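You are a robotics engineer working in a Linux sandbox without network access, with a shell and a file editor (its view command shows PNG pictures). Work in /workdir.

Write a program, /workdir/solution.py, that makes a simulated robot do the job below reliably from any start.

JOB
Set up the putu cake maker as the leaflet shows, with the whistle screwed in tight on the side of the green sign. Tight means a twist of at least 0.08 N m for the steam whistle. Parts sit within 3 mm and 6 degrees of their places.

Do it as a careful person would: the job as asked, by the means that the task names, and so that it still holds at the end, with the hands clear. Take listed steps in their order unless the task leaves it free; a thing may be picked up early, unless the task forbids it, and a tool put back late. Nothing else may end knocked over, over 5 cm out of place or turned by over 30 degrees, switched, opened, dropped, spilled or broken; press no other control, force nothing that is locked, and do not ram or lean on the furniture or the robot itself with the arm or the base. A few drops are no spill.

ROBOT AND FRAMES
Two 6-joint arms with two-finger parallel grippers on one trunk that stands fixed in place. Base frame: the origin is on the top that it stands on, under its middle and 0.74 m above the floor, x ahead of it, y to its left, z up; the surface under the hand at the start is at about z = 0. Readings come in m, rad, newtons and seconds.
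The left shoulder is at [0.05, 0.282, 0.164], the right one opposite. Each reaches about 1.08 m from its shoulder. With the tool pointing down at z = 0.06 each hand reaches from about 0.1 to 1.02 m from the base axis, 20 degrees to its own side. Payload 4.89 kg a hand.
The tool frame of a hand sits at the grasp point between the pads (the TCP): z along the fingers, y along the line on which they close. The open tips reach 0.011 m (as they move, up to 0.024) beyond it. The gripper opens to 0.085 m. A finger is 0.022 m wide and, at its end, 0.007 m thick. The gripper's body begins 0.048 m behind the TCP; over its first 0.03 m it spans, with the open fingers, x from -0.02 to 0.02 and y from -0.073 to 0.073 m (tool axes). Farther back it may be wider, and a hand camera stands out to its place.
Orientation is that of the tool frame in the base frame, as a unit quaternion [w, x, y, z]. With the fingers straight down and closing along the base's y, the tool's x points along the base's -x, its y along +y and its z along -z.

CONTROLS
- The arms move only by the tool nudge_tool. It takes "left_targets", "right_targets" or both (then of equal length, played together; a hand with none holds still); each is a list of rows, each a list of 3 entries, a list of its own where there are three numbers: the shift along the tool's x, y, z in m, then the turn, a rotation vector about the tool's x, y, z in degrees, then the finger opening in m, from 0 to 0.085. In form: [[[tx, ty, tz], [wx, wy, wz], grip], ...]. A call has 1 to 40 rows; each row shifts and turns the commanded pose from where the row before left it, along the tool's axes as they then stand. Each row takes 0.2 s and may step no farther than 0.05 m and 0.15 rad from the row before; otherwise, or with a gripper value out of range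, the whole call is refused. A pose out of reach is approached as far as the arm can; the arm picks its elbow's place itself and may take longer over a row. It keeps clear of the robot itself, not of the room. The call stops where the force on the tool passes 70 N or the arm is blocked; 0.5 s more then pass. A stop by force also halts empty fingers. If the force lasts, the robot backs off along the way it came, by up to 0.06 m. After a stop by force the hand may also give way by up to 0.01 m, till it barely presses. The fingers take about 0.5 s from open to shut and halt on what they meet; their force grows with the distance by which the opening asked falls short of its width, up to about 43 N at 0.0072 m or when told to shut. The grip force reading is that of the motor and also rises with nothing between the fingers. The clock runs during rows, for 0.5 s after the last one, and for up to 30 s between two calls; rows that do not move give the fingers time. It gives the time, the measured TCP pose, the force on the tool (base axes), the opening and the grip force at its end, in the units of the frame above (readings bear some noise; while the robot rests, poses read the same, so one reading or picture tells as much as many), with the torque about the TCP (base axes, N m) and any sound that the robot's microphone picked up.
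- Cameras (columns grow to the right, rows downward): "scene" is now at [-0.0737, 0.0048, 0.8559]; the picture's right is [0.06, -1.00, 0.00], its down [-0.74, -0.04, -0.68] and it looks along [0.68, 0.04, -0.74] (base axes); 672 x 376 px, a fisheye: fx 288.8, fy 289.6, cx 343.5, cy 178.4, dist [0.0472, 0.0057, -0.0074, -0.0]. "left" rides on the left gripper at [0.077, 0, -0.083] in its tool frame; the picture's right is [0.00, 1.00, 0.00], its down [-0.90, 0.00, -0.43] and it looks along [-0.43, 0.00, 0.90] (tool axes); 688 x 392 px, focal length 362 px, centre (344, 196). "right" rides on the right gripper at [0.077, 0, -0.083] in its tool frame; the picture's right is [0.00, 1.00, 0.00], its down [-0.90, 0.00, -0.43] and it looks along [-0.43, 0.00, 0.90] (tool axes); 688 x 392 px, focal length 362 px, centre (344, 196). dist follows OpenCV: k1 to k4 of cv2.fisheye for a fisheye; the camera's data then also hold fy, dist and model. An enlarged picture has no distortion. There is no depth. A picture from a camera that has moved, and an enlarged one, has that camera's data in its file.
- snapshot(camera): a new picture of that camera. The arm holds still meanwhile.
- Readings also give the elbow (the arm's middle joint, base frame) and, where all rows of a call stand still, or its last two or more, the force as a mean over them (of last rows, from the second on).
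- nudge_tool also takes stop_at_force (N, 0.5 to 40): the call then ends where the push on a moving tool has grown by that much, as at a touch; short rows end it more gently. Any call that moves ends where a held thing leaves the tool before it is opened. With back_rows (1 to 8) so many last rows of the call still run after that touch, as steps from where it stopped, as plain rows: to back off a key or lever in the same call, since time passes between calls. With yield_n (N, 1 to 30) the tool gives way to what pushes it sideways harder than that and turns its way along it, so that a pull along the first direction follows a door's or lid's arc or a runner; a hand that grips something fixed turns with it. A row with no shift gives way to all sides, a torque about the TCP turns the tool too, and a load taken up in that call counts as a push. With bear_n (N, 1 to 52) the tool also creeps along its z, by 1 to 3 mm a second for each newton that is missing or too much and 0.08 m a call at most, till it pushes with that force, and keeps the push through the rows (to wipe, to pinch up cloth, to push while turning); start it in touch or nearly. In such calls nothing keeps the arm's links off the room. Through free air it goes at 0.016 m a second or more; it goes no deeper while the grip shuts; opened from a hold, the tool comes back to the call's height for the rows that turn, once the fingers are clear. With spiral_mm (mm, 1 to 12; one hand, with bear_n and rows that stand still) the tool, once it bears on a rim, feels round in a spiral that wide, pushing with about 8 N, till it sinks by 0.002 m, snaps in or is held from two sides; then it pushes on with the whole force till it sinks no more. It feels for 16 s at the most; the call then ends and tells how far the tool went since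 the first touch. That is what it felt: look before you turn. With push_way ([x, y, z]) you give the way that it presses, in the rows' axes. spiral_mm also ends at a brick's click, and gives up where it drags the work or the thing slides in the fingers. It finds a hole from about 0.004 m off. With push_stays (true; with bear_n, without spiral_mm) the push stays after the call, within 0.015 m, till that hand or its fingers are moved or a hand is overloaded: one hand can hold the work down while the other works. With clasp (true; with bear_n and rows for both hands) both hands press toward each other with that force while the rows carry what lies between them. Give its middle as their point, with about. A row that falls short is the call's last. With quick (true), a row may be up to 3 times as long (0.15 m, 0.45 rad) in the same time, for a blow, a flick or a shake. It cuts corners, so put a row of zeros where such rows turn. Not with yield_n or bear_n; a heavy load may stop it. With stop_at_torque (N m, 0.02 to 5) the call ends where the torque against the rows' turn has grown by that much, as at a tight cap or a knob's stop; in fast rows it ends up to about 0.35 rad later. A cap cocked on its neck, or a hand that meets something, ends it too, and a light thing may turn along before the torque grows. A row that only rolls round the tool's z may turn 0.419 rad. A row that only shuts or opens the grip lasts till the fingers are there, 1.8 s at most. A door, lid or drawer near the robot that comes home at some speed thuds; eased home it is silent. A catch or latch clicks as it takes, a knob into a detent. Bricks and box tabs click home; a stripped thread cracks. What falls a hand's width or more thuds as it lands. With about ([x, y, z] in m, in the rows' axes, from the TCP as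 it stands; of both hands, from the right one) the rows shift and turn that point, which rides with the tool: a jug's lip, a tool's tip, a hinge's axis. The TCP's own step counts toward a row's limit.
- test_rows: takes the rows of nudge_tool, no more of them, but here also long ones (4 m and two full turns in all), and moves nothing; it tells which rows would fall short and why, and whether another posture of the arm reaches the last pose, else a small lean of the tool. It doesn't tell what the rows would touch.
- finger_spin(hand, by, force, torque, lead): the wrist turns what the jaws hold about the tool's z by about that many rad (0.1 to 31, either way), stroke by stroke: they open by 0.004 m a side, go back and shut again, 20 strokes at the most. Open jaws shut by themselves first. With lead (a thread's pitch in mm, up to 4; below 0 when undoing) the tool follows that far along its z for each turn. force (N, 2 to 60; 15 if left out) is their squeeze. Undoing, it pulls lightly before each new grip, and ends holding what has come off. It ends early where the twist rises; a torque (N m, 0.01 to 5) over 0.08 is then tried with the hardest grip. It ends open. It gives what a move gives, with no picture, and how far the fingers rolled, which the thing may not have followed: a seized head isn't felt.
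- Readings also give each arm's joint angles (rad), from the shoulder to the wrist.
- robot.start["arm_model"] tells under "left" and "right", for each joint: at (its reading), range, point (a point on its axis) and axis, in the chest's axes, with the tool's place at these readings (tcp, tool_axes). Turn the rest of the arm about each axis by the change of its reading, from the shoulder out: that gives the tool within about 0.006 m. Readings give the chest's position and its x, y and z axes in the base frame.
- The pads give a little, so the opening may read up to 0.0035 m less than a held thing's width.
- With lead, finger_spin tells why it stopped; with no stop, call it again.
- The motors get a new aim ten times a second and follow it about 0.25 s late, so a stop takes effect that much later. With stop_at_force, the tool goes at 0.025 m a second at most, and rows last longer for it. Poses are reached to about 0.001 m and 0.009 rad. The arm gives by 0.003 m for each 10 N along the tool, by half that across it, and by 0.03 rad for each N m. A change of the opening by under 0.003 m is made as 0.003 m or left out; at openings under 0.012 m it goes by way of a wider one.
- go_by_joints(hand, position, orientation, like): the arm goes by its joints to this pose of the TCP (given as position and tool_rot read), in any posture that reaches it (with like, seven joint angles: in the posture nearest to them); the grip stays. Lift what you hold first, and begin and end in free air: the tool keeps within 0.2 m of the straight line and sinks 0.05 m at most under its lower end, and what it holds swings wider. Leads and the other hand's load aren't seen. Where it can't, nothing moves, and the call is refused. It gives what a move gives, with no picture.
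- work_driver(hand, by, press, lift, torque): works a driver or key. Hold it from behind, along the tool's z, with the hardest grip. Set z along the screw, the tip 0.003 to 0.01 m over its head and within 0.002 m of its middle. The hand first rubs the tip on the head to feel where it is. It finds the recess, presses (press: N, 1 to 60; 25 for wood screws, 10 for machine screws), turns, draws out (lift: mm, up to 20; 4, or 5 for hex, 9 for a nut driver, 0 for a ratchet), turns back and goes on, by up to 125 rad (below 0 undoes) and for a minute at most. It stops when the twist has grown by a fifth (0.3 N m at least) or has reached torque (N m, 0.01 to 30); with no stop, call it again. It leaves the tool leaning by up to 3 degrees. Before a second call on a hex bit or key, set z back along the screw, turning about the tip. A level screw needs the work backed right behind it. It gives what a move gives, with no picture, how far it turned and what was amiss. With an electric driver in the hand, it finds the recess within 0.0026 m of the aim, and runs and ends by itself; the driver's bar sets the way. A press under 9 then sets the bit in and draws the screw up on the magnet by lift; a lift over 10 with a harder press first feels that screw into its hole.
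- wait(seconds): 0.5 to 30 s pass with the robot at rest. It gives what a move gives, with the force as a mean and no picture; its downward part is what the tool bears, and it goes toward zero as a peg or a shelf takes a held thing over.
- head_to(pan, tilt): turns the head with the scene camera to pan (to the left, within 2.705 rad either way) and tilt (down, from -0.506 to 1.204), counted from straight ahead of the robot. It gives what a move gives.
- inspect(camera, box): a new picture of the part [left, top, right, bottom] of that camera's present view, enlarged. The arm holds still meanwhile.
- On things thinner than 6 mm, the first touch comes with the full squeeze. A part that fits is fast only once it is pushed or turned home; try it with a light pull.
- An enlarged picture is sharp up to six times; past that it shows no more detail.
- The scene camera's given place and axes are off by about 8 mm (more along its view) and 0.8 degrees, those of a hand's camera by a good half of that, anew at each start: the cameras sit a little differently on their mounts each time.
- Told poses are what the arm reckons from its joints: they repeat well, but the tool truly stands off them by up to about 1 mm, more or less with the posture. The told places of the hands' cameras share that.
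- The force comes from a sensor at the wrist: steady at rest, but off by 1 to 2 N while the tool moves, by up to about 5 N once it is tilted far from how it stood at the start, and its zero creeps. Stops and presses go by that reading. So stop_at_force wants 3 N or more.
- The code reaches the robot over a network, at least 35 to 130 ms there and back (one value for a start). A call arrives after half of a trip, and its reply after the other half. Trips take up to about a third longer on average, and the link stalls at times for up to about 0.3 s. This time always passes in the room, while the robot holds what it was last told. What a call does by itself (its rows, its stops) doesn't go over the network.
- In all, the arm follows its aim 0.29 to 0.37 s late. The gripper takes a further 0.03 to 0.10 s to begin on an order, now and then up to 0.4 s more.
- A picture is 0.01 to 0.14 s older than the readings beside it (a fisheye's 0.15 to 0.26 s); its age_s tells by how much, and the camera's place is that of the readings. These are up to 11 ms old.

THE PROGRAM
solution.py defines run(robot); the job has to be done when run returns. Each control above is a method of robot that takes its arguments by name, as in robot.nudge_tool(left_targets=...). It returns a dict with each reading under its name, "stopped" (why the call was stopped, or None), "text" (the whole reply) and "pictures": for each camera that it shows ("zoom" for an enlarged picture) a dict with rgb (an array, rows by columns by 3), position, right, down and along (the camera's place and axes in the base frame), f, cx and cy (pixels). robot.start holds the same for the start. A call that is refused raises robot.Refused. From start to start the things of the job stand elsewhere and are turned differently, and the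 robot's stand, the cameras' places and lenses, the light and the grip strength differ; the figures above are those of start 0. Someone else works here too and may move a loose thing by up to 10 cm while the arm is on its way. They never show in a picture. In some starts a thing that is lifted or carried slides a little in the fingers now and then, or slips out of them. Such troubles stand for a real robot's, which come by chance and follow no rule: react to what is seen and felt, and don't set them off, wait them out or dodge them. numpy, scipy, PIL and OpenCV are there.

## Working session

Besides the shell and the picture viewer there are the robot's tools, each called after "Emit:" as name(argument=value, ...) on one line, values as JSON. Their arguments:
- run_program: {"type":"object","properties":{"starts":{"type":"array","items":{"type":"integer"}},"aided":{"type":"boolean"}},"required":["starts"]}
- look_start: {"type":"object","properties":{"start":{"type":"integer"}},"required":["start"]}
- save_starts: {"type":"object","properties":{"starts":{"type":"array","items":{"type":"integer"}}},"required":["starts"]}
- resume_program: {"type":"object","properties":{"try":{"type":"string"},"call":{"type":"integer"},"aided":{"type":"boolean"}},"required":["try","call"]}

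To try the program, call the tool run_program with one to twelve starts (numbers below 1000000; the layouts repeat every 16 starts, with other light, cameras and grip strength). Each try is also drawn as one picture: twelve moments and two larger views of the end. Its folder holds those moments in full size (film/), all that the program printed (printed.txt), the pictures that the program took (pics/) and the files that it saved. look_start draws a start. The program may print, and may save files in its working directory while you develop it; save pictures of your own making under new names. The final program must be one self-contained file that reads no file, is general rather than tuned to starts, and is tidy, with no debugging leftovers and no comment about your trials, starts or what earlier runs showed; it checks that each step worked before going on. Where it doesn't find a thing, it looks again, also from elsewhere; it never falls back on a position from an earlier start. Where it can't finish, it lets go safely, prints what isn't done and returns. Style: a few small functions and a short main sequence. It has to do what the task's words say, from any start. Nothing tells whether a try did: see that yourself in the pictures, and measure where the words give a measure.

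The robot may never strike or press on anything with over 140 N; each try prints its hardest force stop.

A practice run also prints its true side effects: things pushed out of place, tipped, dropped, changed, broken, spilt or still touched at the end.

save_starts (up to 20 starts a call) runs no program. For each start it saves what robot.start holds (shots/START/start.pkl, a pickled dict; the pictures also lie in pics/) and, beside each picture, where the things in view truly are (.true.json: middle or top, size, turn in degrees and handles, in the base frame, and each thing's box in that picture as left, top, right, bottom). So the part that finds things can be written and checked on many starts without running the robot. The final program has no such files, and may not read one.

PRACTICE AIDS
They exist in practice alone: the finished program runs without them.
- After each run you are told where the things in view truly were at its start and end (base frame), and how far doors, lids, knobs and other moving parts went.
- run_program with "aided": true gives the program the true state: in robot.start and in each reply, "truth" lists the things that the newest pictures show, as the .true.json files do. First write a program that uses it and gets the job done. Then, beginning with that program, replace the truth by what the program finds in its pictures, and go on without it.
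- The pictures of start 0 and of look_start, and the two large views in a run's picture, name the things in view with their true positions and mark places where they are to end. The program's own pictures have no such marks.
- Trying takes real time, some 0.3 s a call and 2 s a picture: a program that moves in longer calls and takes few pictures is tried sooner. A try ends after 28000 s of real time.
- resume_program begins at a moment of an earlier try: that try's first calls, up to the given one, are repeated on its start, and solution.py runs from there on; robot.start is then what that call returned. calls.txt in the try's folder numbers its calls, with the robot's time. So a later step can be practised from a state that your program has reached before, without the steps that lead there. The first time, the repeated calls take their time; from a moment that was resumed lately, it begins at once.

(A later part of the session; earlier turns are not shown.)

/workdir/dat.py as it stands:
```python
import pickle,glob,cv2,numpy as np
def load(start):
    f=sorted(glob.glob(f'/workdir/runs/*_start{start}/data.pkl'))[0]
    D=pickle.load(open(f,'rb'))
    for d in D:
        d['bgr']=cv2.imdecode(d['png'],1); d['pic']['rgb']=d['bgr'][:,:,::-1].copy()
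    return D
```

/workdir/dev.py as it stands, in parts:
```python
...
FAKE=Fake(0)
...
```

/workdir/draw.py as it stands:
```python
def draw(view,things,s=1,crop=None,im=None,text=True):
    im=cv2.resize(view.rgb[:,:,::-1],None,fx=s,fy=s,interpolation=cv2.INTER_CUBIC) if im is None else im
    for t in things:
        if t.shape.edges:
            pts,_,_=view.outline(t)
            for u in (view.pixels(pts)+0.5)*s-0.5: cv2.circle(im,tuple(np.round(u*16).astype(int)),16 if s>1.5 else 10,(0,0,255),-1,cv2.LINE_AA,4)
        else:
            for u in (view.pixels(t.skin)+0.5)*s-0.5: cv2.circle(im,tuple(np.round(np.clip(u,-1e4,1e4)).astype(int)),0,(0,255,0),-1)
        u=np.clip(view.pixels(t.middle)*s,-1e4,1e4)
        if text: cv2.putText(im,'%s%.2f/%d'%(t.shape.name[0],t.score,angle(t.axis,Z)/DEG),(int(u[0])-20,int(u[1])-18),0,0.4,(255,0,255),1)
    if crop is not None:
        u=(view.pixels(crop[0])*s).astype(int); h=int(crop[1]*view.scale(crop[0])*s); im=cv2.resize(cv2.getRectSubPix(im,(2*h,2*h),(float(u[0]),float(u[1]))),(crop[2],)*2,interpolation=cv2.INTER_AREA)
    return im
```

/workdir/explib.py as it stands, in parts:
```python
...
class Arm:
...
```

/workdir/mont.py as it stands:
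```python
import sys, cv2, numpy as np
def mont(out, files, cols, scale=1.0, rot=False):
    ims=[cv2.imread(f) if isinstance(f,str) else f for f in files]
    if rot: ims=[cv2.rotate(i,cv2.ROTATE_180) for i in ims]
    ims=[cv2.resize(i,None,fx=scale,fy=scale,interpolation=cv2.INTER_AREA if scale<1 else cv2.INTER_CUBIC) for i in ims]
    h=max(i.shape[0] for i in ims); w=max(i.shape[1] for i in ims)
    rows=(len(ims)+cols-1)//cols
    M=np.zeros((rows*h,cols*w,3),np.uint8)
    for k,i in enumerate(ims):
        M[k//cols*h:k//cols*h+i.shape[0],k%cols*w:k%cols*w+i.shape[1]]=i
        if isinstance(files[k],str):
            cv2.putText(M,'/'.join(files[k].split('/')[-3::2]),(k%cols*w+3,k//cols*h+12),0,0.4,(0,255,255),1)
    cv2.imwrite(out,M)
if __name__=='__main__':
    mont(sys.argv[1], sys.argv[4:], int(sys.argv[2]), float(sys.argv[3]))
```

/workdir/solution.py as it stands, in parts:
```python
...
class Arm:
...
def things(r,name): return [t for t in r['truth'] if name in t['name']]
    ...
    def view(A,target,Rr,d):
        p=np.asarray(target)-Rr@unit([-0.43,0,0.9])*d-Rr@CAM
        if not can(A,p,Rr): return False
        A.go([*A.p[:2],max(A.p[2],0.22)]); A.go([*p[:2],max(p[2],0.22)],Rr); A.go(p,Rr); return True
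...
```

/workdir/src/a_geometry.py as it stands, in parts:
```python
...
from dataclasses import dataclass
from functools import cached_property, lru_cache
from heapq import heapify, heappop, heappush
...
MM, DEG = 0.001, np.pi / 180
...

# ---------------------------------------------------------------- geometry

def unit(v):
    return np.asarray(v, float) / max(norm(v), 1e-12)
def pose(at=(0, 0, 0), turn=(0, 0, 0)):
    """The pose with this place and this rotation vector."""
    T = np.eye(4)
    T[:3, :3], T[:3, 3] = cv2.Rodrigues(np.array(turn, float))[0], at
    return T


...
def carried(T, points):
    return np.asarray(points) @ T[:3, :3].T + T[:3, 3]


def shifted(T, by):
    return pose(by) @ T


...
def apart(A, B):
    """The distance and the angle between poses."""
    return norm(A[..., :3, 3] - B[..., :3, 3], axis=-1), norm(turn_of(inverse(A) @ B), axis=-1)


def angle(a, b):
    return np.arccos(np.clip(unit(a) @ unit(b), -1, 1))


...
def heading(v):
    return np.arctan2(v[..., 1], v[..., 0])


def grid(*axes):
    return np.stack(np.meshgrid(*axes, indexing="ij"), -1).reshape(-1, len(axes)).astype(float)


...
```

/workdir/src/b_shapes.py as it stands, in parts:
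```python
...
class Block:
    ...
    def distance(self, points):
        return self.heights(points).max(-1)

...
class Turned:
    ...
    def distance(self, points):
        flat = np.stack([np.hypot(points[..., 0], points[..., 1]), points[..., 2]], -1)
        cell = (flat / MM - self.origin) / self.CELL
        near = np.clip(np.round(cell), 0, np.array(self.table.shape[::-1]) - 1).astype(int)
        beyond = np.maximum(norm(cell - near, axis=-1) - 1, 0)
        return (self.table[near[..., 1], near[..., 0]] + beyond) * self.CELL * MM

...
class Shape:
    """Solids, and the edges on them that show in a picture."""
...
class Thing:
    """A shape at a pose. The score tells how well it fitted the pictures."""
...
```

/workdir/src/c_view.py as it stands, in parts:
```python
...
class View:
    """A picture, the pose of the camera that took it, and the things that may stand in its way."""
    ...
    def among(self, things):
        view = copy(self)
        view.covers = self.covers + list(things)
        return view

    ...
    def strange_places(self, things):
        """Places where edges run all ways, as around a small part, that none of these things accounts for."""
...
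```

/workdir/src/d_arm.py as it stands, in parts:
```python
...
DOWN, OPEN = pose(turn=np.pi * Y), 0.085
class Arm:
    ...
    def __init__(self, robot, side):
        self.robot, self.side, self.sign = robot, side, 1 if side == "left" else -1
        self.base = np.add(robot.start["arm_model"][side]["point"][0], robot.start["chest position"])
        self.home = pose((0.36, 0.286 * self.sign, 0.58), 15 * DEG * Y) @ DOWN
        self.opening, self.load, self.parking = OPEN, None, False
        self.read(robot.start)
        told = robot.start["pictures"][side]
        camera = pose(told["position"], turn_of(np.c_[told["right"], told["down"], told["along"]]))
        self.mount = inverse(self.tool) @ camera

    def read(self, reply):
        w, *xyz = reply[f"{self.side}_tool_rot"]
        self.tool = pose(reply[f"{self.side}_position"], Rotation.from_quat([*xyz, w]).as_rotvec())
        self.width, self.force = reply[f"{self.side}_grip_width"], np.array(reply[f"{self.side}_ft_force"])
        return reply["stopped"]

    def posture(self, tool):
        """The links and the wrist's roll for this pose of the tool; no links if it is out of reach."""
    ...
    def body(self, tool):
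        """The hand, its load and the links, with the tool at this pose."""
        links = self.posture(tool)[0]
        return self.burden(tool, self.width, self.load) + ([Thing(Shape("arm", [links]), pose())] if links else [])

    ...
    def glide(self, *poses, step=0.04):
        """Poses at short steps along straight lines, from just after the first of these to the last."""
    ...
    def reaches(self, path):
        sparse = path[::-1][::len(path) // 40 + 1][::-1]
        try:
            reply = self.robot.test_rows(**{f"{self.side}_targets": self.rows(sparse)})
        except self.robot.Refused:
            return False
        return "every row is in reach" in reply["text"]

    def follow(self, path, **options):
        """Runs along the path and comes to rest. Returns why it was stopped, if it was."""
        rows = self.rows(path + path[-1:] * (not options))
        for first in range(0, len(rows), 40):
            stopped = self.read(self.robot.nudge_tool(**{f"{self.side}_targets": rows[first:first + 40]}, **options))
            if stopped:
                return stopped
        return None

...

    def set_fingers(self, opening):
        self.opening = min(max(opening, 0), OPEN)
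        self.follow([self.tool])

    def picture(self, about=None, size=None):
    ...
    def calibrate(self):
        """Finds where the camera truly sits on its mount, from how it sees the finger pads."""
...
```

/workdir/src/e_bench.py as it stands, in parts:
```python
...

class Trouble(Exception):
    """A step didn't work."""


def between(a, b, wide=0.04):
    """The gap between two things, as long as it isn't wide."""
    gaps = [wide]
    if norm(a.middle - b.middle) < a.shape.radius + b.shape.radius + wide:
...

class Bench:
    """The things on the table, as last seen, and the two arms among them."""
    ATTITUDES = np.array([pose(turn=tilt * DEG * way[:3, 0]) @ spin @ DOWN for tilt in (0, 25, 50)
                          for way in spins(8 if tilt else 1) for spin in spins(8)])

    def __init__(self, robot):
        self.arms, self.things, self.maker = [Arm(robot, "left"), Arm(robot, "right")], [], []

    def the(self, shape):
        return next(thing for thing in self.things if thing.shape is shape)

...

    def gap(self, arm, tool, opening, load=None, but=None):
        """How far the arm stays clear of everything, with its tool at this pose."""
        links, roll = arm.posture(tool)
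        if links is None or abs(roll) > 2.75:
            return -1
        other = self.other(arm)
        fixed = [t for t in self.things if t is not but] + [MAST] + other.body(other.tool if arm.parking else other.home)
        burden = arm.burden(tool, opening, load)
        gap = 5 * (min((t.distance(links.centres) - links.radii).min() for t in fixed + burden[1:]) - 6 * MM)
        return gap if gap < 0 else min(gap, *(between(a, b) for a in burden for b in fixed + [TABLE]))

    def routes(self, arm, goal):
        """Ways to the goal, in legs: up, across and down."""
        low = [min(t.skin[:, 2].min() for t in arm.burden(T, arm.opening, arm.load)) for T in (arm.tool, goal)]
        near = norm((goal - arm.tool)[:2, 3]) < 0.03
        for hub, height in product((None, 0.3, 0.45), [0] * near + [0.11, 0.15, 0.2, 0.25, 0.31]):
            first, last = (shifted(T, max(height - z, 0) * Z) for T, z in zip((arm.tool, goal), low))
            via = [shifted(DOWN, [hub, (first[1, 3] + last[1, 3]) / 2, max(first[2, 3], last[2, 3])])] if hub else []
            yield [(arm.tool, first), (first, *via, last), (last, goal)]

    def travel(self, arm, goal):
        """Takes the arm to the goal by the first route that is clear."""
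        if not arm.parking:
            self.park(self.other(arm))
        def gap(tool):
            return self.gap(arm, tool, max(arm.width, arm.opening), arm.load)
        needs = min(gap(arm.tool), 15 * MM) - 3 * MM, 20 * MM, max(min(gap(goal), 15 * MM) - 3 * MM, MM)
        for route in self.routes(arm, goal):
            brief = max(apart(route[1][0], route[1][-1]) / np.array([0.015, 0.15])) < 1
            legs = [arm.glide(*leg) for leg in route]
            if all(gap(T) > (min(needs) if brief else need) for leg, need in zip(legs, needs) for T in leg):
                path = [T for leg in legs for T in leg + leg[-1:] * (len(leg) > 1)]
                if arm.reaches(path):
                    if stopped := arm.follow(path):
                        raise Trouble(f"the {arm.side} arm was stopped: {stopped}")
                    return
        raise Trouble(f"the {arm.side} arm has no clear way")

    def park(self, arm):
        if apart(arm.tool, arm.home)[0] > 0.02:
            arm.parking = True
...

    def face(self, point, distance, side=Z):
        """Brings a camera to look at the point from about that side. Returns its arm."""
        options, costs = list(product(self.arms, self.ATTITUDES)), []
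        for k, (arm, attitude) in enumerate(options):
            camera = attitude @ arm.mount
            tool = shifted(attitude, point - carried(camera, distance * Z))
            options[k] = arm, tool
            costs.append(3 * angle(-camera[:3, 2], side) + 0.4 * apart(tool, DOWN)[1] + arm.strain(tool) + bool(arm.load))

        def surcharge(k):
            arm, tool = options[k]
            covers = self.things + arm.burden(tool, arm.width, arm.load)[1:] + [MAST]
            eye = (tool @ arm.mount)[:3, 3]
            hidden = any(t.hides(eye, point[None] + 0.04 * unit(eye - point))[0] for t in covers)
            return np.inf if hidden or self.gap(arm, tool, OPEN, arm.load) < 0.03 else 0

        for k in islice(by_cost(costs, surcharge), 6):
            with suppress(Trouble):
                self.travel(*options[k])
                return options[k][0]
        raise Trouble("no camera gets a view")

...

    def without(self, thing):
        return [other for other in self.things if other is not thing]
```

```bash
cd /workdir && python3 - <<'EOF'
p='src/e_bench.py'; s=open(p).read()
a=s.index('    def gap('); b=s.index('    def routes')
s=s[:a]+'''    def without(self, thing):
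        return [other for other in self.things if other is not thing]

    def obstacles(self, arm, but=None):
        """What the arm has to keep clear of once the other arm is at home."""
        other = self.other(arm)
        return self.without(but) + other.body(other.home)

'''+s[b:]
a=s.index('    def travel('); b=s.index('    def face')
s=s[:a]+'''    def travel(self, arm, goal):
        """Takes the arm to the goal by the first route that is clear. The other arm makes way."""
        other = self.other(arm)
        if goal is not arm.home:
            self.park(other)
        gap = partial(clearance, arm, self.things + other.body(other.tool), max(arm.width, arm.opening), arm.load)
        needs = min(gap(arm.tool), 15 * MM) - 3 * MM, 20 * MM, max(min(gap(goal), 15 * MM) - 3 * MM, MM)
        for route in self.routes(arm, goal):
            legs = [arm.glide(*leg) for leg in route]
            if all(gap(T) > (need if len(leg) > 1 else min(needs)) for leg, need in zip(legs, needs) for T in leg):
                path = [T for leg in legs for T in leg + leg[-1:] * (len(leg) > 1)]
                if arm.reaches(path):
                    return arm.follow(path)
        raise Trouble(f"the {arm.side} arm has no clear way")

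    def park(self, arm):
        if apart(arm.tool, arm.home)[0] > 0.02:
            self.travel(arm, arm.home)

'''+s[b:]
s=s.replace("self.gap(arm, tool, OPEN, arm.load) < 0.03","clearance(arm, self.obstacles(arm), OPEN, arm.load, tool) < 0.03")
s=s[:s.rindex('\n    def without(self, thing)')]
s=s.replace('''class Trouble(Exception):
    """A step didn't work."""


''','')
s=s.replace('''class Bench:''','''def clearance(arm, obstacles, opening, load, tool):
    """How far the arm stays clear with its tool at this pose; below zero where it can't be."""
    links, roll = arm.posture(tool)
    if links is None or abs(roll) > 2.75:
        return -1
    burden, obstacles = arm.burden(tool, opening, load), obstacles + [MAST]
    gap = 5 * (min((t.distance(links.centres) - links.radii).min() for t in obstacles + burden[1:]) - 6 * MM)
    return gap if gap < 0 else min(gap, *(between(a, b) for a in burden for b in obstacles + [TABLE]))


class Bench:''')
open(p,'w').write(s)
p='src/a_geometry.py'; s=open(p).read()
s=s.replace('cached_property, lru_cache','cached_property, lru_cache, partial')
s=s.replace('''

# ---------------------------------------------------------------- geometry''','''

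class Trouble(Exception):
    """A step didn't work."""


# ---------------------------------------------------------------- geometry''')
open(p,'w').write(s)
p='src/d_arm.py'; s=open(p).read()
s=s.replace('self.opening, self.load, self.parking = OPEN, None, False','self.opening, self.load = OPEN, None')
a=s.index('    def follow('); b=s.index('    def set_fingers')
s=s[:a]+'''    def nudge(self, rows, **options):
        return self.read(self.robot.nudge_tool(**{f"{self.side}_targets": rows}, **options))

    def follow(self, path):
        """Runs along the path and comes to rest."""
        rows = self.rows(path + path[-1:])
        for first in range(0, len(rows), 40):
            if stopped := self.nudge(rows[first:first + 40]):
                raise Trouble(f"the {self.side} arm was stopped: {stopped}")

    def move(self, goal, step=0.04):
        self.follow(self.glide(self.tool, goal, step=step))

    def feel(self, goal, step, force):
        """Moves to the goal, but stops at a touch. Returns why it stopped, if it did."""
        return self.nudge(self.rows(self.glide(self.tool, goal, step=step)), stop_at_force=force)

'''+s[b:]
s=s.replace('''        self.follow([self.tool])
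''','''        self.nudge(self.rows([self.tool])), self.nudge(self.rows([self.tool]))
''') if False else s.replace('''        self.follow([self.tool])
''','''        self.nudge([[[0, 0, 0], [0, 0, 0], float(self.opening)]] * 2)
''')
open(p,'w').write(s)
EOF
cat > src/f_survey.py <<'EOF'


# ---------------------------------------------------------------- finding things

GOOD = 0.5


def find_large(views, shape, height, yaws, xs=(0.05, 0.65), ys=(-0.55, 0.4)):
    """The best fit of a large thing that stands about level, anywhere in this region."""
    middle = [np.mean(xs), np.mean(ys), height]
    guesses = [Thing(shape, pose(middle, yaw * DEG * Z)) for yaw in yaws]
    shifts = grid(np.arange(*xs, 8 * MM), np.arange(*ys, 8 * MM), [height]) - middle
    return search(views, guesses, shifts, 8 * MM, 0.05, 8)


def overview(bench):
    """Finds the large things, from where both arms are at home."""
    for arm in bench.arms:
        bench.park(arm)
    views = [bench.picture(arm) for arm in bench.arms]
    for shape, *where in ((LEAFLET, 0, range(-110, -69, 2), (0.5, 0.8)), (BOILER, 0.087, range(0, 180, 4)),
                          (LID, 0.024, range(0, 180, 4)), (BOARD, 0, range(-100, -79), (0.2, 0.5), (-0.4, 0.2))):
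        bench.things.append(find_large([view.among(bench.things) for view in views], shape, *where))


def scan(bench, spot, side=Z):
    """Looks down at a spot and brings up to date which small parts lie around it."""
    arm = bench.face(spot, 0.45, side)
    whole = bench.picture(arm)
    for place in whole.strange_places(bench.things)[:14]:
        if all(part.distance(place) > 8 * MM for part in bench.things if part.shape in PARTS):
            part = identify(bench.picture(arm, place, 0.12).among(bench.things), place)
            if part.score > GOOD:
                bench.things.append(part)
EOF
cat > src/z_debug.py <<'EOF'


# ================================================================ development only
import pickle, time
LOG = []
def show(t):
    return "%s %s tilt %.0f yaw %.1f score %.2f" % (t.shape.name, (t.middle * 1e3).round(1), angle(t.axis, Z) / DEG, heading(t.pose[:3, 0]) / DEG, t.score)
def pack(t):
    return (t.shape.name, t.pose, t.score)
_picture = Bench.picture
def picture(self, arm, about=None, size=None):
    v = _picture(self, arm, about, size)
    o = self.other(arm)
    LOG.append(dict(png=cv2.imencode('.png', v.rgb[:, :, ::-1])[1], camera=v.camera, f=v.f, centre=v.centre, side=arm.side, tool=arm.tool, width=arm.width,
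                    load=pack(arm.load) if arm.load else None, other=(o.tool, o.width), about=about, size=size, things=[pack(t) for t in self.things], fits=[], call=CALLS[0]))
    return v
Bench.picture = picture
_search = search
def search(*a, **k):
    t = _search(*a, **k)
    if LOG: LOG[-1]['fits'].append(pack(t))
    return t
_identify = identify
def identify(view, place):
    t = _identify(view, place); LOG[-1]['fits'] = [pack(t)]
    print('  pic', len(LOG) - 1, 'identify', (place * 1e3).round(), '->', show(t))
    return t
CALLS = [0]
class Spy:
    def __init__(s, robot): s.r = robot; s.start = robot.start; s.Refused = robot.Refused; s.t = 0
    def __getattr__(s, name):
        def call(**k):
            r = getattr(s.r, name)(**k); CALLS[0] += 1; s.t = r.get('t', s.t)
            if name == 'test_rows' and 'every row is in reach' not in r['text']: print('  test_rows:', r['text'][:300])
            if r.get('stopped'):
                side = k.get('hand') or ('left' if 'left_targets' in k else 'right')
                print('  call', CALLS[0], name, 'stopped:', r['stopped'], r[side + '_ft_force'], r[side + '_ft_torque'])
            for key in r:
                if 'sound' in key and r[key]: print('  call', CALLS[0], key, r[key])
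            return r
        return call
_run = run
def run(robot):
    t0 = time.time(); c0 = time.process_time(); spy = Spy(robot)
    try:
        _run(spy)
    finally:
        print('real %.0f s, cpu %.0f s, sim %.0f s, calls %d, pictures %d' % (time.time() - t0, time.process_time() - c0, spy.t, CALLS[0], len(LOG)))
        pickle.dump(LOG, open('log.pkl', 'wb'))
EOF
cat > src/y_run.py <<'EOF'


def run(robot):
    bench = Bench(robot)
    for arm in bench.arms:
        arm.move(shifted(arm.tool, (arm.home[2, 3] - 0.08 - arm.tool[2, 3]) * Z))
    for arm in bench.arms:
        bench.park(arm)
        print('calibrate', arm.calibrate())
    overview(bench)
    for t in bench.things: print(show(t))
    board = bench.the(BOARD)
    for x in (-0.3, 0, 0.3):
        scan(bench, carried(board.pose, [x, 0, 0]))
    print(sorted(t.shape.name for t in bench.things))
EOF
cat > build.sh <<'EOF'
#!/bin/bash
# build.sh [final]
if [ "$1" = final ]; then cat /workdir/src/[a-y]*.py > /workdir/solution.py; else cat /workdir/src/*.py > /workdir/solution.py; fi
python3 -m pyflakes /workdir/solution.py 2>/dev/null; python3 -c "import ast;ast.parse(open('/workdir/solution.py').read())"; wc -l /workdir/solution.py
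EOF
chmod +x build.sh; ./build.sh; head -30 runs/014_start6/calls.txt | cut -c1-200
```

```text
883 /workdir/solution.py
1 1.3 s nudge_tool
2 3.9 s nudge_tool
3 4.0 s test_rows
4 4.9 s nudge_tool
5 7.9 s nudge_tool
6 8.8 s nudge_tool
7 8.9 s inspect
8 9.0 s test_rows
9 9.9 s nudge_tool
10 13.0 s nudge_tool
11 14.2 s nudge_tool
12 14.3 s inspect
13 14.3 s test_rows
14 15.5 s nudge_tool
15 16.8 s nudge_tool
16 17.9 s nudge_tool
17 18.0 s inspect
18 18.1 s test_rows
19 18.2 s test_rows
20 18.2 s test_rows
21 18.3 s test_rows
22 18.4 s test_rows
23 19.5 s nudge_tool
24 21.0 s nudge_tool
25 22.1 s nudge_tool
26 22.2 s inspect
27 22.3 s test_rows
28 22.3 s test_rows
29 23.5 s nudge_tool
30 25.2 s nudge_tool
```

Emit:
run_program(starts=[0])

```text
start 0: the program crashed; ended at 4 s after 2 calls; force stops 0; side effects: none; picture: runs/015_start0/film.png
truly, at the start (base frame, m): putu boiler middle [0.212, -0.15, 0.05], turned -81.0 degrees; boiler lid middle [0.533, -0.195, 0.028], turned 169.0 degrees; steam nozzle middle [0.225, 0.22, 0.032], turned 123.0 degrees; brass strainer middle [0.171, 0.08, 0.02], turned 179.0 degrees; putu bamboo mould middle [0.217, -0.458, 0.042], turned 60.0 degrees; steam nozzle middle [0.31, 0.075, 0.034], turned -90.0 degrees; brass strainer middle [0.441, 0.01, 0.023], turned 136.0 degrees; putu bamboo mould middle [0.338, -0.379, 0.042], turned 151.0 degrees; steam nozzle middle [0.381, 0.116, 0.032], turned -113.0 degrees; brass strainer middle [0.448, 0.142, 0.023], turned -84.0 degrees; putu bamboo mould middle [0.327, -0.495, 0.042], turned 39.0 degrees; steam nozzle middle [0.359, 0.232, 0.032], turned -22.0 degrees; brass strainer middle [0.457, 0.247, 0.023], turned -89.0 degrees; putu bamboo mould middle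 [0.498, -0.402, 0.042], turned -146.0 degrees; steam whistle middle [0.31, -0.44, 0.049], turned -90.0 degrees; putu cake maker leaflet middle [0.635, 0.11, 0.133], turned -90.0 degrees
truly, at the end (base frame, m): putu boiler middle [0.212, -0.15, 0.05], turned -81.0 degrees; boiler lid middle [0.533, -0.195, 0.028], turned 169.0 degrees; steam nozzle middle [0.225, 0.22, 0.032], turned 123.0 degrees; brass strainer middle [0.171, 0.08, 0.02], turned 179.0 degrees; putu bamboo mould middle [0.217, -0.458, 0.042], turned 60.0 degrees; steam nozzle middle [0.31, 0.075, 0.034], turned -90.0 degrees; brass strainer middle [0.441, 0.01, 0.023], turned 136.0 degrees; putu bamboo mould middle [0.338, -0.379, 0.042], turned 151.0 degrees; steam nozzle middle [0.381, 0.116, 0.032], turned -113.0 degrees; brass strainer middle [0.448, 0.142, 0.023], turned -84.0 degrees; putu bamboo mould middle [0.327, -0.495, 0.042], turned 39.0 degrees; steam nozzle middle [0.359, 0.232, 0.032], turned -22.0 degrees; brass strainer middle [0.457, 0.247, 0.023], turned -89.0 degrees; putu bamboo mould middle [0.498, -0.402, 0.042], turned -146.0 degrees; steam whistle middle [0.31, -0.44, 0.049], turned -90.0 degrees
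real 5 s, cpu 0 s, sim 4 s, calls 2, pictures 0
Traceback (most recent call last):
  File "solution.py", line 880, in run
    _run(spy)
    ~~~~^^^^^
  File "solution.py", line 827, in run
    bench.park(arm)
    ~~~~~~~~~~^^^^^
  File "solution.py", line 759, in park
    self.travel(arm, arm.home)
    ~~~~~~~~~~~^^^^^^^^^^^^^^^
  File "solution.py", line 749, in travel
    for route in self.routes(arm, goal):
                 ~~~~~~~~~~~^^^^^^^^^^^
  File "solution.py", line 737, in routes
    for hub, height in product((None, 0.3, 0.45), [0] * near + [0.11, 0.15, 0.2, 0.25, 0.31]):
                                                  ~~~~^~~~~~
TypeError: can't multiply sequence by non-int of type 'numpy.bool'
```

```bash
cd /workdir && sed -i 's/near = norm((goal - arm.tool)\[:2, 3\]) < 0.03/direct = [0] if norm((goal - arm.tool)[:2, 3]) < 0.03 else []/; s/\[0\] \* near + \[0.11/direct + [0.11/' src/e_bench.py && ./build.sh
```

```text
883 /workdir/solution.py
```

Emit:
run_program(starts=[0], aided=true)

```text
start 0: the program ran to its end; ended at 92 s after 67 calls; force stops 0; side effects: none; picture: runs/016_start0/film.png
truly, at the start (base frame, m): putu boiler middle [0.212, -0.15, 0.05], turned -81.0 degrees; boiler lid middle [0.533, -0.195, 0.028], turned 169.0 degrees; steam nozzle middle [0.225, 0.22, 0.032], turned 123.0 degrees; brass strainer middle [0.171, 0.08, 0.02], turned 179.0 degrees; putu bamboo mould middle [0.217, -0.458, 0.042], turned 60.0 degrees; steam nozzle middle [0.31, 0.075, 0.034], turned -90.0 degrees; brass strainer middle [0.441, 0.01, 0.023], turned 136.0 degrees; putu bamboo mould middle [0.338, -0.379, 0.042], turned 151.0 degrees; steam nozzle middle [0.381, 0.116, 0.032], turned -113.0 degrees; brass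 strainer middle [0.448, 0.142, 0.023], turned -84.0 degrees; putu bamboo mould middle [0.327, -0.495, 0.042], turned 39.0 degrees; steam nozzle middle [0.359, 0.232, 0.032], turned -22.0 degrees; brass strainer middle [0.457, 0.247, 0.023], turned -89.0 degrees; putu bamboo mould middle [0.498, -0.402, 0.042], turned -146.0 degrees; steam whistle middle [0.31, -0.44, 0.049], turned -90.0 degrees; putu cake maker leaflet middle [0.635, 0.11, 0.133], turned -90.0 degrees
truly, at the end (base frame, m): putu boiler middle [0.212, -0.15, 0.05], turned -81.0 degrees; boiler lid middle [0.533, -0.195, 0.028], turned 169.0 degrees; steam nozzle middle [0.225, 0.22, 0.032], turned 123.0 degrees; brass strainer middle [0.171, 0.08, 0.02], turned 179.0 degrees; putu bamboo mould middle [0.217, -0.458, 0.042], turned 60.0 degrees; steam nozzle middle [0.31, 0.075, 0.034], turned -90.0 degrees; brass strainer middle [0.441, 0.01, 0.023], turned 136.0 degrees; putu bamboo mould middle [0.338, -0.379, 0.042], turned 151.0 degrees; steam nozzle middle [0.381, 0.116, 0.032], turned -113.0 degrees; brass strainer middle [0.448, 0.142, 0.023], turned -84.0 degrees; putu bamboo mould middle [0.327, -0.495, 0.042], turned 39.0 degrees; steam nozzle middle [0.359, 0.232, 0.032], turned -22.0 degrees; brass strainer middle [0.457, 0.247, 0.023], turned -89.0 degrees; putu bamboo mould middle [0.498, -0.402, 0.042], turned -146.0 degrees; steam whistle middle [0.31, -0.44, 0.049], turned -90.0 degrees
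.2] tilt 92 yaw -179.4 score 0.32
  pic 24 identify [446. 143.  30.] -> strainer [449.3 144.   22.4] tilt 0 yaw -0.0 score 0.60
  pic 25 identify [229.  73.  31.] -> mould [252.8  71.4  25.1] tilt 93 yaw -0.5 score 0.36
  pic 26 identify [ 480. -376.   30.] -> mould [ 500.4 -401.7   33.3] tilt 1 yaw 0.0 score 0.50
  pic 27 identify [ 238. -439.   29.] -> mould [ 217.9 -460.1   29.3] tilt 1 yaw -0.0 score 0.59
  pic 28 identify [275.  86.  31.] -> nozzle [303.4  82.1  31.1] tilt 32 yaw -22.7 score 0.38
  pic 29 identify [274.  65.  31.] -> nozzle [303.4  82.3  31.2] tilt 33 yaw -22.6 score 0.40
  pic 30 identify [226. 206.  29.] -> nozzle [225.3 221.6  30.1] tilt 0 yaw -0.0 score 0.64
  pic 31 identify [ 509. -110.   32.] -> strainer [524.6 -86.6  29.6] tilt 68 yaw 0.1 score 0.37
  pic 33 identify [ 276. -566.   32.] -> strainer [ 281.1 -563.    31.8] tilt 73 yaw -90.0 score 0.36
  pic 34 identify [ 198. -552.   31.] -> strainer [ 209.4 -565.5   31.6] tilt 73 yaw -90.0 score 0.31
  pic 35 identify [ 509. -550.   31.] -> mould [ 485.  -572.6   31.6] tilt 91 yaw 0.2 score 0.42
  pic 36 identify [ 175. -464.   32.] -> strainer [ 200.6 -459.8   32.1] tilt 3 yaw -0.0 score 0.29
  pic 37 identify [ 216. -567.   31.] -> strainer [ 239.3 -565.7   30.7] tilt 73 yaw -90.0 score 0.32
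  pic 38 identify [ 555. -275.   30.] -> mould [ 546.8 -260.    32.7] tilt 89 yaw -157.1 score 0.31
  pic 39 identify [ 455. -566.   32.] -> strainer [ 470.2 -563.2   28.5] tilt 73 yaw -89.9 score 0.42
  pic 40 identify [ 345. -567.   32.] -> strainer [ 356.9 -564.3   33.3] tilt 73 yaw -90.0 score 0.31
  pic 41 identify [ 378. -567.   32.] -> strainer [ 384.5 -564.4   32.6] tilt 73 yaw -90.0 score 0.32
  pic 42 identify [ 140. -334.   31.] -> mould [ 167.7 -308.4   30.2] tilt 90 yaw 91.2 score 0.22
  pic 43 identify [ 501. -129.   44.] -> mould [ 526.9 -118.7   44.5] tilt 90 yaw -90.1 score 0.58
  pic 44 identify [ 140. -490.   31.] -> whistle [ 163.4 -463.8   31.6] tilt 90 yaw -10.5 score 0.11
  pic 45 identify [ 501. -262.   31.] -> strainer [ 522.8 -239.    30.3] tilt 78 yaw 112.1 score 0.42
  pic 46 identify [ 338. -451.   33.] -> whistle [ 307.8 -440.7   28.3] tilt 5 yaw 0.1 score 0.45
['board', 'boiler', 'leaflet', 'lid', 'mould', 'mould', 'mould', 'mould', 'mould', 'mould', 'nozzle', 'nozzle', 'nozzle', 'nozzle', 'nozzle', 'strainer', 'strainer', 'strainer', 'strainer', 'strainer', 'strainer', 'strainer', 'strainer', 'whistle']
real 202 s, cpu 64 s, sim 73 s, calls 67, pictures 47
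```

```bash
cd /workdir && cat >> dev.py <<'EOF'
SH={s.name:s for s in (LID,BOILER,BOARD,LEAFLET)+PARTS}
def unpack(p): return Thing(SH[p[0]],p[1],p[2])
def logview(e):
    a=Arm(FAKE,e['side']); a.tool=e['tool']; a.width=e['width']; a.load=unpack(e['load']) if e['load'] else None
    o=Arm(FAKE,'left' if e['side']=='right' else 'right'); o.tool,o.width=e['other']
    whole,*rest=a.body(a.tool)
    covers=[Thing(Shape("fingers",whole.shape.solids[:6]),a.tool)]+rest+o.body(o.tool)
    return View(cv2.imdecode(e['png'],1)[:,:,::-1].copy(),e['camera'],e['f'],e['centre'],covers)
def getlog(run): return pickle.load(open(glob.glob(f'/workdir/runs/{run}*/log.pkl')[0],'rb'))
EOF
cat > sl.py <<'EOF'
# sl.py RUN cols scale idx... : show logged pictures with their fits (and known things with -t)
import sys
from dev import *
args=[a for a in sys.argv[1:] if a[0]!='-' or a[1].isdigit()]
L=getlog(args[0]); idx=[]
for a in args[3:]: idx+= list(range(*map(int,a.split(':')))) if ':' in a else [int(a)]
ims=[]
for i in idx:
    e=L[i]; v=logview(e); v.covers=v.covers[:1]
    im=draw(v,[] if '-n' in sys.argv else [unpack(p) for p in e['fits']+(e['things'] if '-t' in sys.argv else [])],1); cv2.putText(im,'%d %s c%d'%(i,e['side'],e['call']),(5,22),0,.8,(0,255,255),2); ims.append(im)
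mont('v/a.png',ims,int(args[1]),float(args[2]))
EOF
cat runs/016_start0/printed.txt | head -34; python3 sl.py 016 3 1 0 1 2 17 32 -t
```

```text
calibrate True
calibrate True
leaflet [640.8 112.1 128.4] tilt 1 yaw -89.6 score 0.79
boiler [ 212.8 -149.    47.3] tilt 1 yaw 99.0 score 0.59
lid [ 534.4 -192.7   26.5] tilt 4 yaw 169.4 score 0.64
board [ 349.8 -128.4   13.6] tilt 0 yaw -89.7 score 0.74
  pic 3 identify [453. 241.  32.] -> strainer [456.8 248.5  23.2] tilt 0 yaw -0.0 score 0.66
  pic 4 identify [450. 152.  32.] -> strainer [447.8 143.5   4.7] tilt 179 yaw 180.0 score 0.75
  pic 5 identify [445. 137.  32.] -> strainer [448.  143.5   3.8] tilt 179 yaw -179.9 score 0.77
  pic 6 identify [379. 113.  33.] -> nozzle [381.5 117.4  31.3] tilt 1 yaw -0.0 score 0.79
  pic 7 identify [219. 219.  32.] -> strainer [227.2 219.3  48.5] tilt 176 yaw -179.8 score 0.60
  pic 8 identify [190.  85.  32.] -> strainer [170.6  80.5  18.8] tilt 39 yaw 179.9 score 0.59
  pic 9 identify [365. 238.  33.] -> nozzle [359.1 233.6  30.8] tilt 3 yaw -0.0 score 0.65
  pic 10 identify [313.  69.  32.] -> strainer [311.2  79.3  56.4] tilt 179 yaw 179.9 score 0.82
  pic 11 identify [356. 107.  33.] -> nozzle [381.5 117.5  31.5] tilt 1 yaw -0.0 score 0.79
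  pic 12 identify [385.  79.  32.] -> nozzle [383.3 112.6  33.8] tilt 17 yaw 112.6 score 0.51
  pic 13 identify [461.  83.  32.] -> mould [441.3  81.   31. ] tilt 91 yaw 0.2 score 0.30
  pic 14 identify [439.  19.  32.] -> strainer [440.9  11.6  23.5] tilt 0 yaw 0.0 score 0.59
  pic 15 identify [234.  81.  32.] -> strainer [256.4  82.5  30.7] tilt 79 yaw -90.0 score 0.38
  pic 16 identify [511. 295.  31.] -> nozzle [505.5 287.   30.9] tilt 66 yaw -0.1 score 0.32
  pic 18 identify [ 516. -440.   29.] -> mould [ 500.6 -402.    44.4] tilt 1 yaw 0.0 score 0.43
  pic 19 identify [ 210. -492.   28.] -> mould [ 217.6 -460.9   37.4] tilt 1 yaw -0.0 score 0.71
  pic 20 identify [ 335. -396.   30.] -> mould [ 340.5 -378.8   40.2] tilt 1 yaw 0.0 score 0.74
  pic 21 identify [ 327. -465.   29.] -> whistle [ 311.5 -443.6   43. ] tilt 1 yaw 0.0 score 0.65
  pic 22 identify [ 324. -520.   28.] -> mould [ 328.9 -496.4   34.7] tilt 4 yaw -0.0 score 0.72
  pic 23 identify [386.  75.  31.] -> mould [361.2  74.6  20.2] tilt 92 yaw -179.4 score 0.32
  pic 24 identify [446. 143.  30.] -> strainer [449.3 144.   22.4] tilt 0 yaw -0.0 score 0.60
  pic 25 identify [229.  73.  31.] -> mould [252.8  71.4  25.1] tilt 93 yaw -0.5 score 0.36
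  pic 26 identify [ 480. -376.   30.] -> mould [ 500.4 -401.7   33.3] tilt 1 yaw 0.0 score 0.50
  pic 27 identify [ 238. -439.   29.] -> mould [ 217.9 -460.1   29.3] tilt 1 yaw -0.0 score 0.59
  pic 28 identify [275.  86.  31.] -> nozzle [303.4  82.1  31.1] tilt 32 yaw -22.7 score 0.38
  pic 29 identify [274.  65.  31.] -> nozzle [303.4  82.3  31.2] tilt 33 yaw -22.6 score 0.40
  pic 30 identify [226. 206.  29.] -> nozzle [225.3 221.6  30.1] tilt 0 yaw -0.0 score 0.64
  pic 31 identify [ 509. -110.   32.] -> strainer [524.6 -86.6  29.6] tilt 68 yaw 0.1 score 0.37
```

View /workdir/v/a.png

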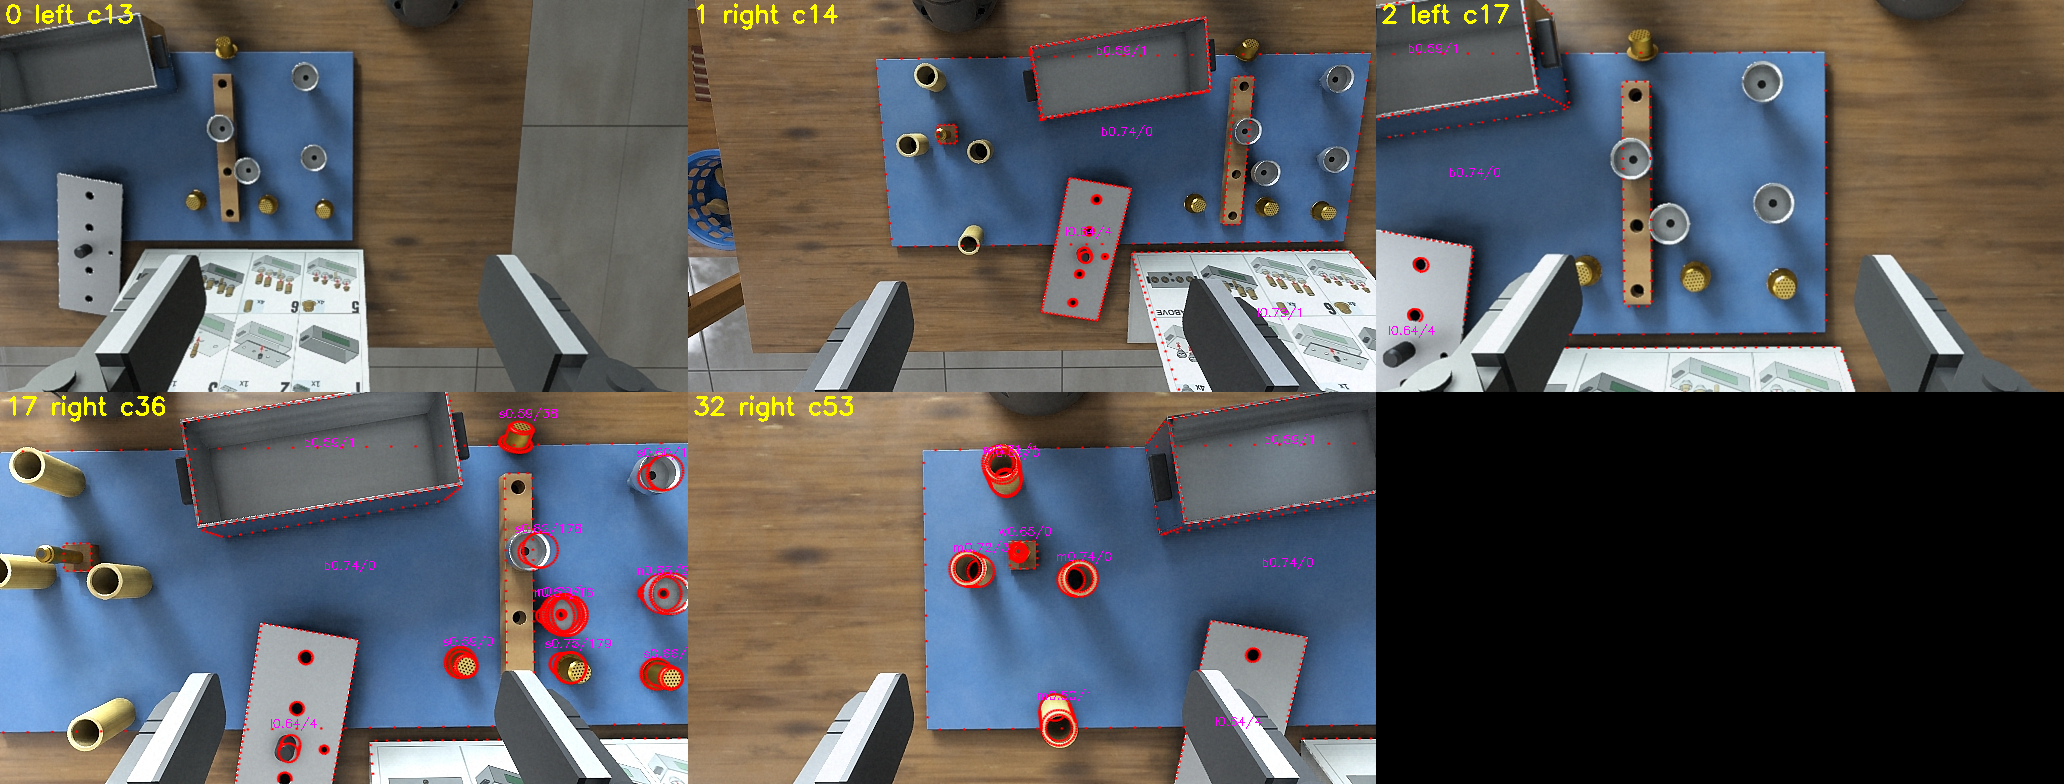

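```bash
cd /workdir && python3 sl.py 016 4 0.75 3 4 7 8 10 12 13 18 19 22 26 27 28 33 43 46
```

```text
(no output)
```

View /workdir/v/a.png

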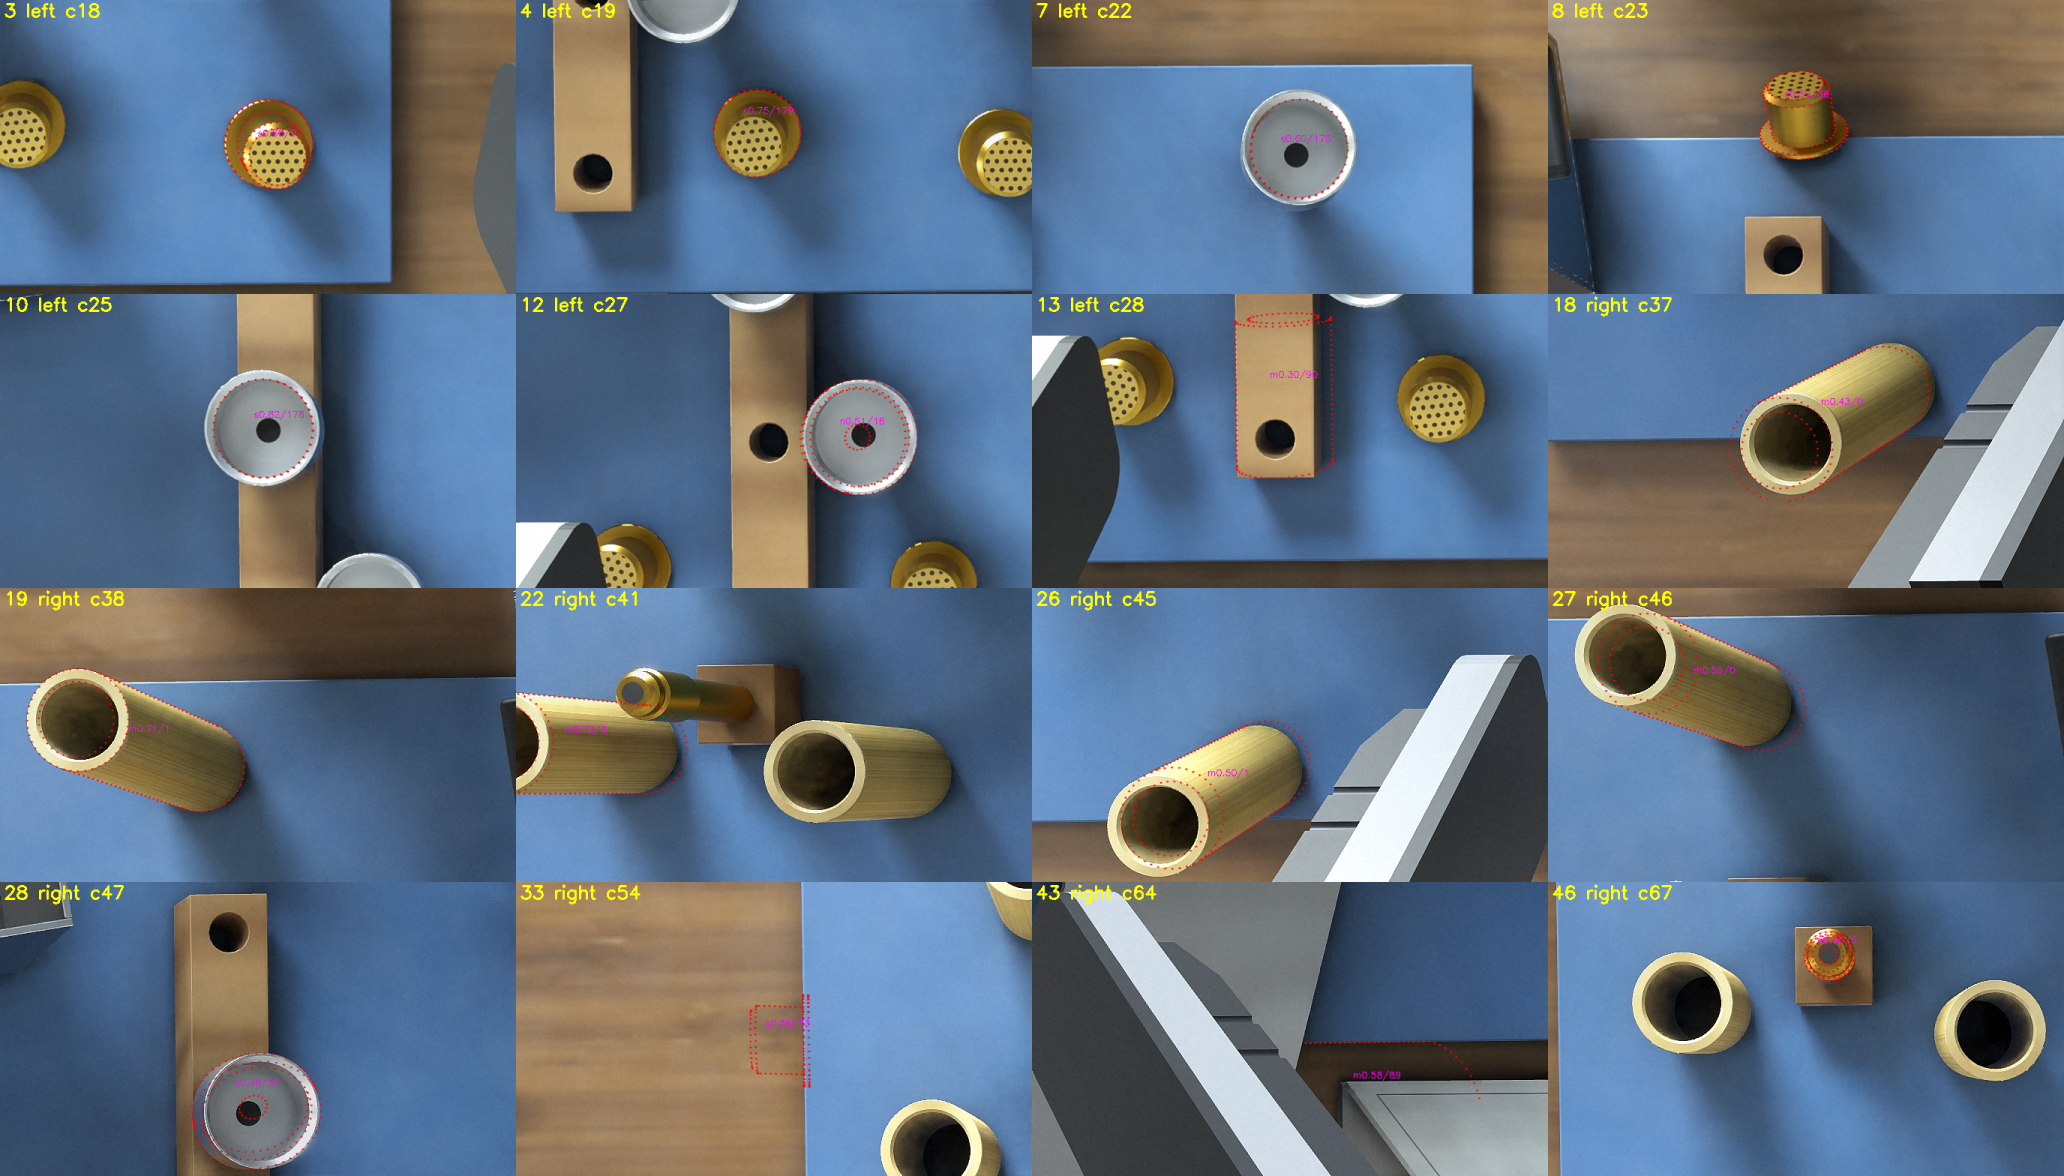

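```bash
cd /workdir && python3 - <<'EOF'
p='src/z_debug.py'; s=open(p).read()
s=s.replace("fits=[], call=CALLS[0]))","fits=[], call=CALLS[0], truth=TRUTH[0]))")
s=s.replace("CALLS = [0]\n","CALLS = [0]; TRUTH = [None]\n")
s=s.replace("s.t = r.get('t', s.t)","s.t = r.get('t', s.t); TRUTH[0] = r.get('truth')")
open(p,'w').write(s)
EOF
cat > src/y_run.py <<'EOF'


def run(robot):
    bench = Bench(robot)
    for arm in bench.arms:
        arm.move(shifted(arm.tool, (arm.home[2, 3] - 0.08 - arm.tool[2, 3]) * Z))
    for arm in bench.arms:
        bench.park(arm)
        print('calibrate', arm.calibrate())
    overview(bench)
    for t in bench.things: print(show(t))
    board = bench.the(BOARD)
    rng = np.random.default_rng(0)
    for x in (-0.28, 0, 0.28):
        spot = carried(board.pose, [x, 0.03, 0])
        arm = bench.face(spot, 0.5)
        bench.picture(arm)
        for t in list(TRUTH[0]):
            if any(s.name in t['name'] for s in PARTS) and abs(t['centre'][1] - spot[1]) < 0.2:
                bench.picture(arm, np.array(t['centre']) + rng.uniform(-.015, .015, 3) * [1, 1, 0], 0.13)
EOF
./build.sh
```

```text
888 /workdir/solution.py
```

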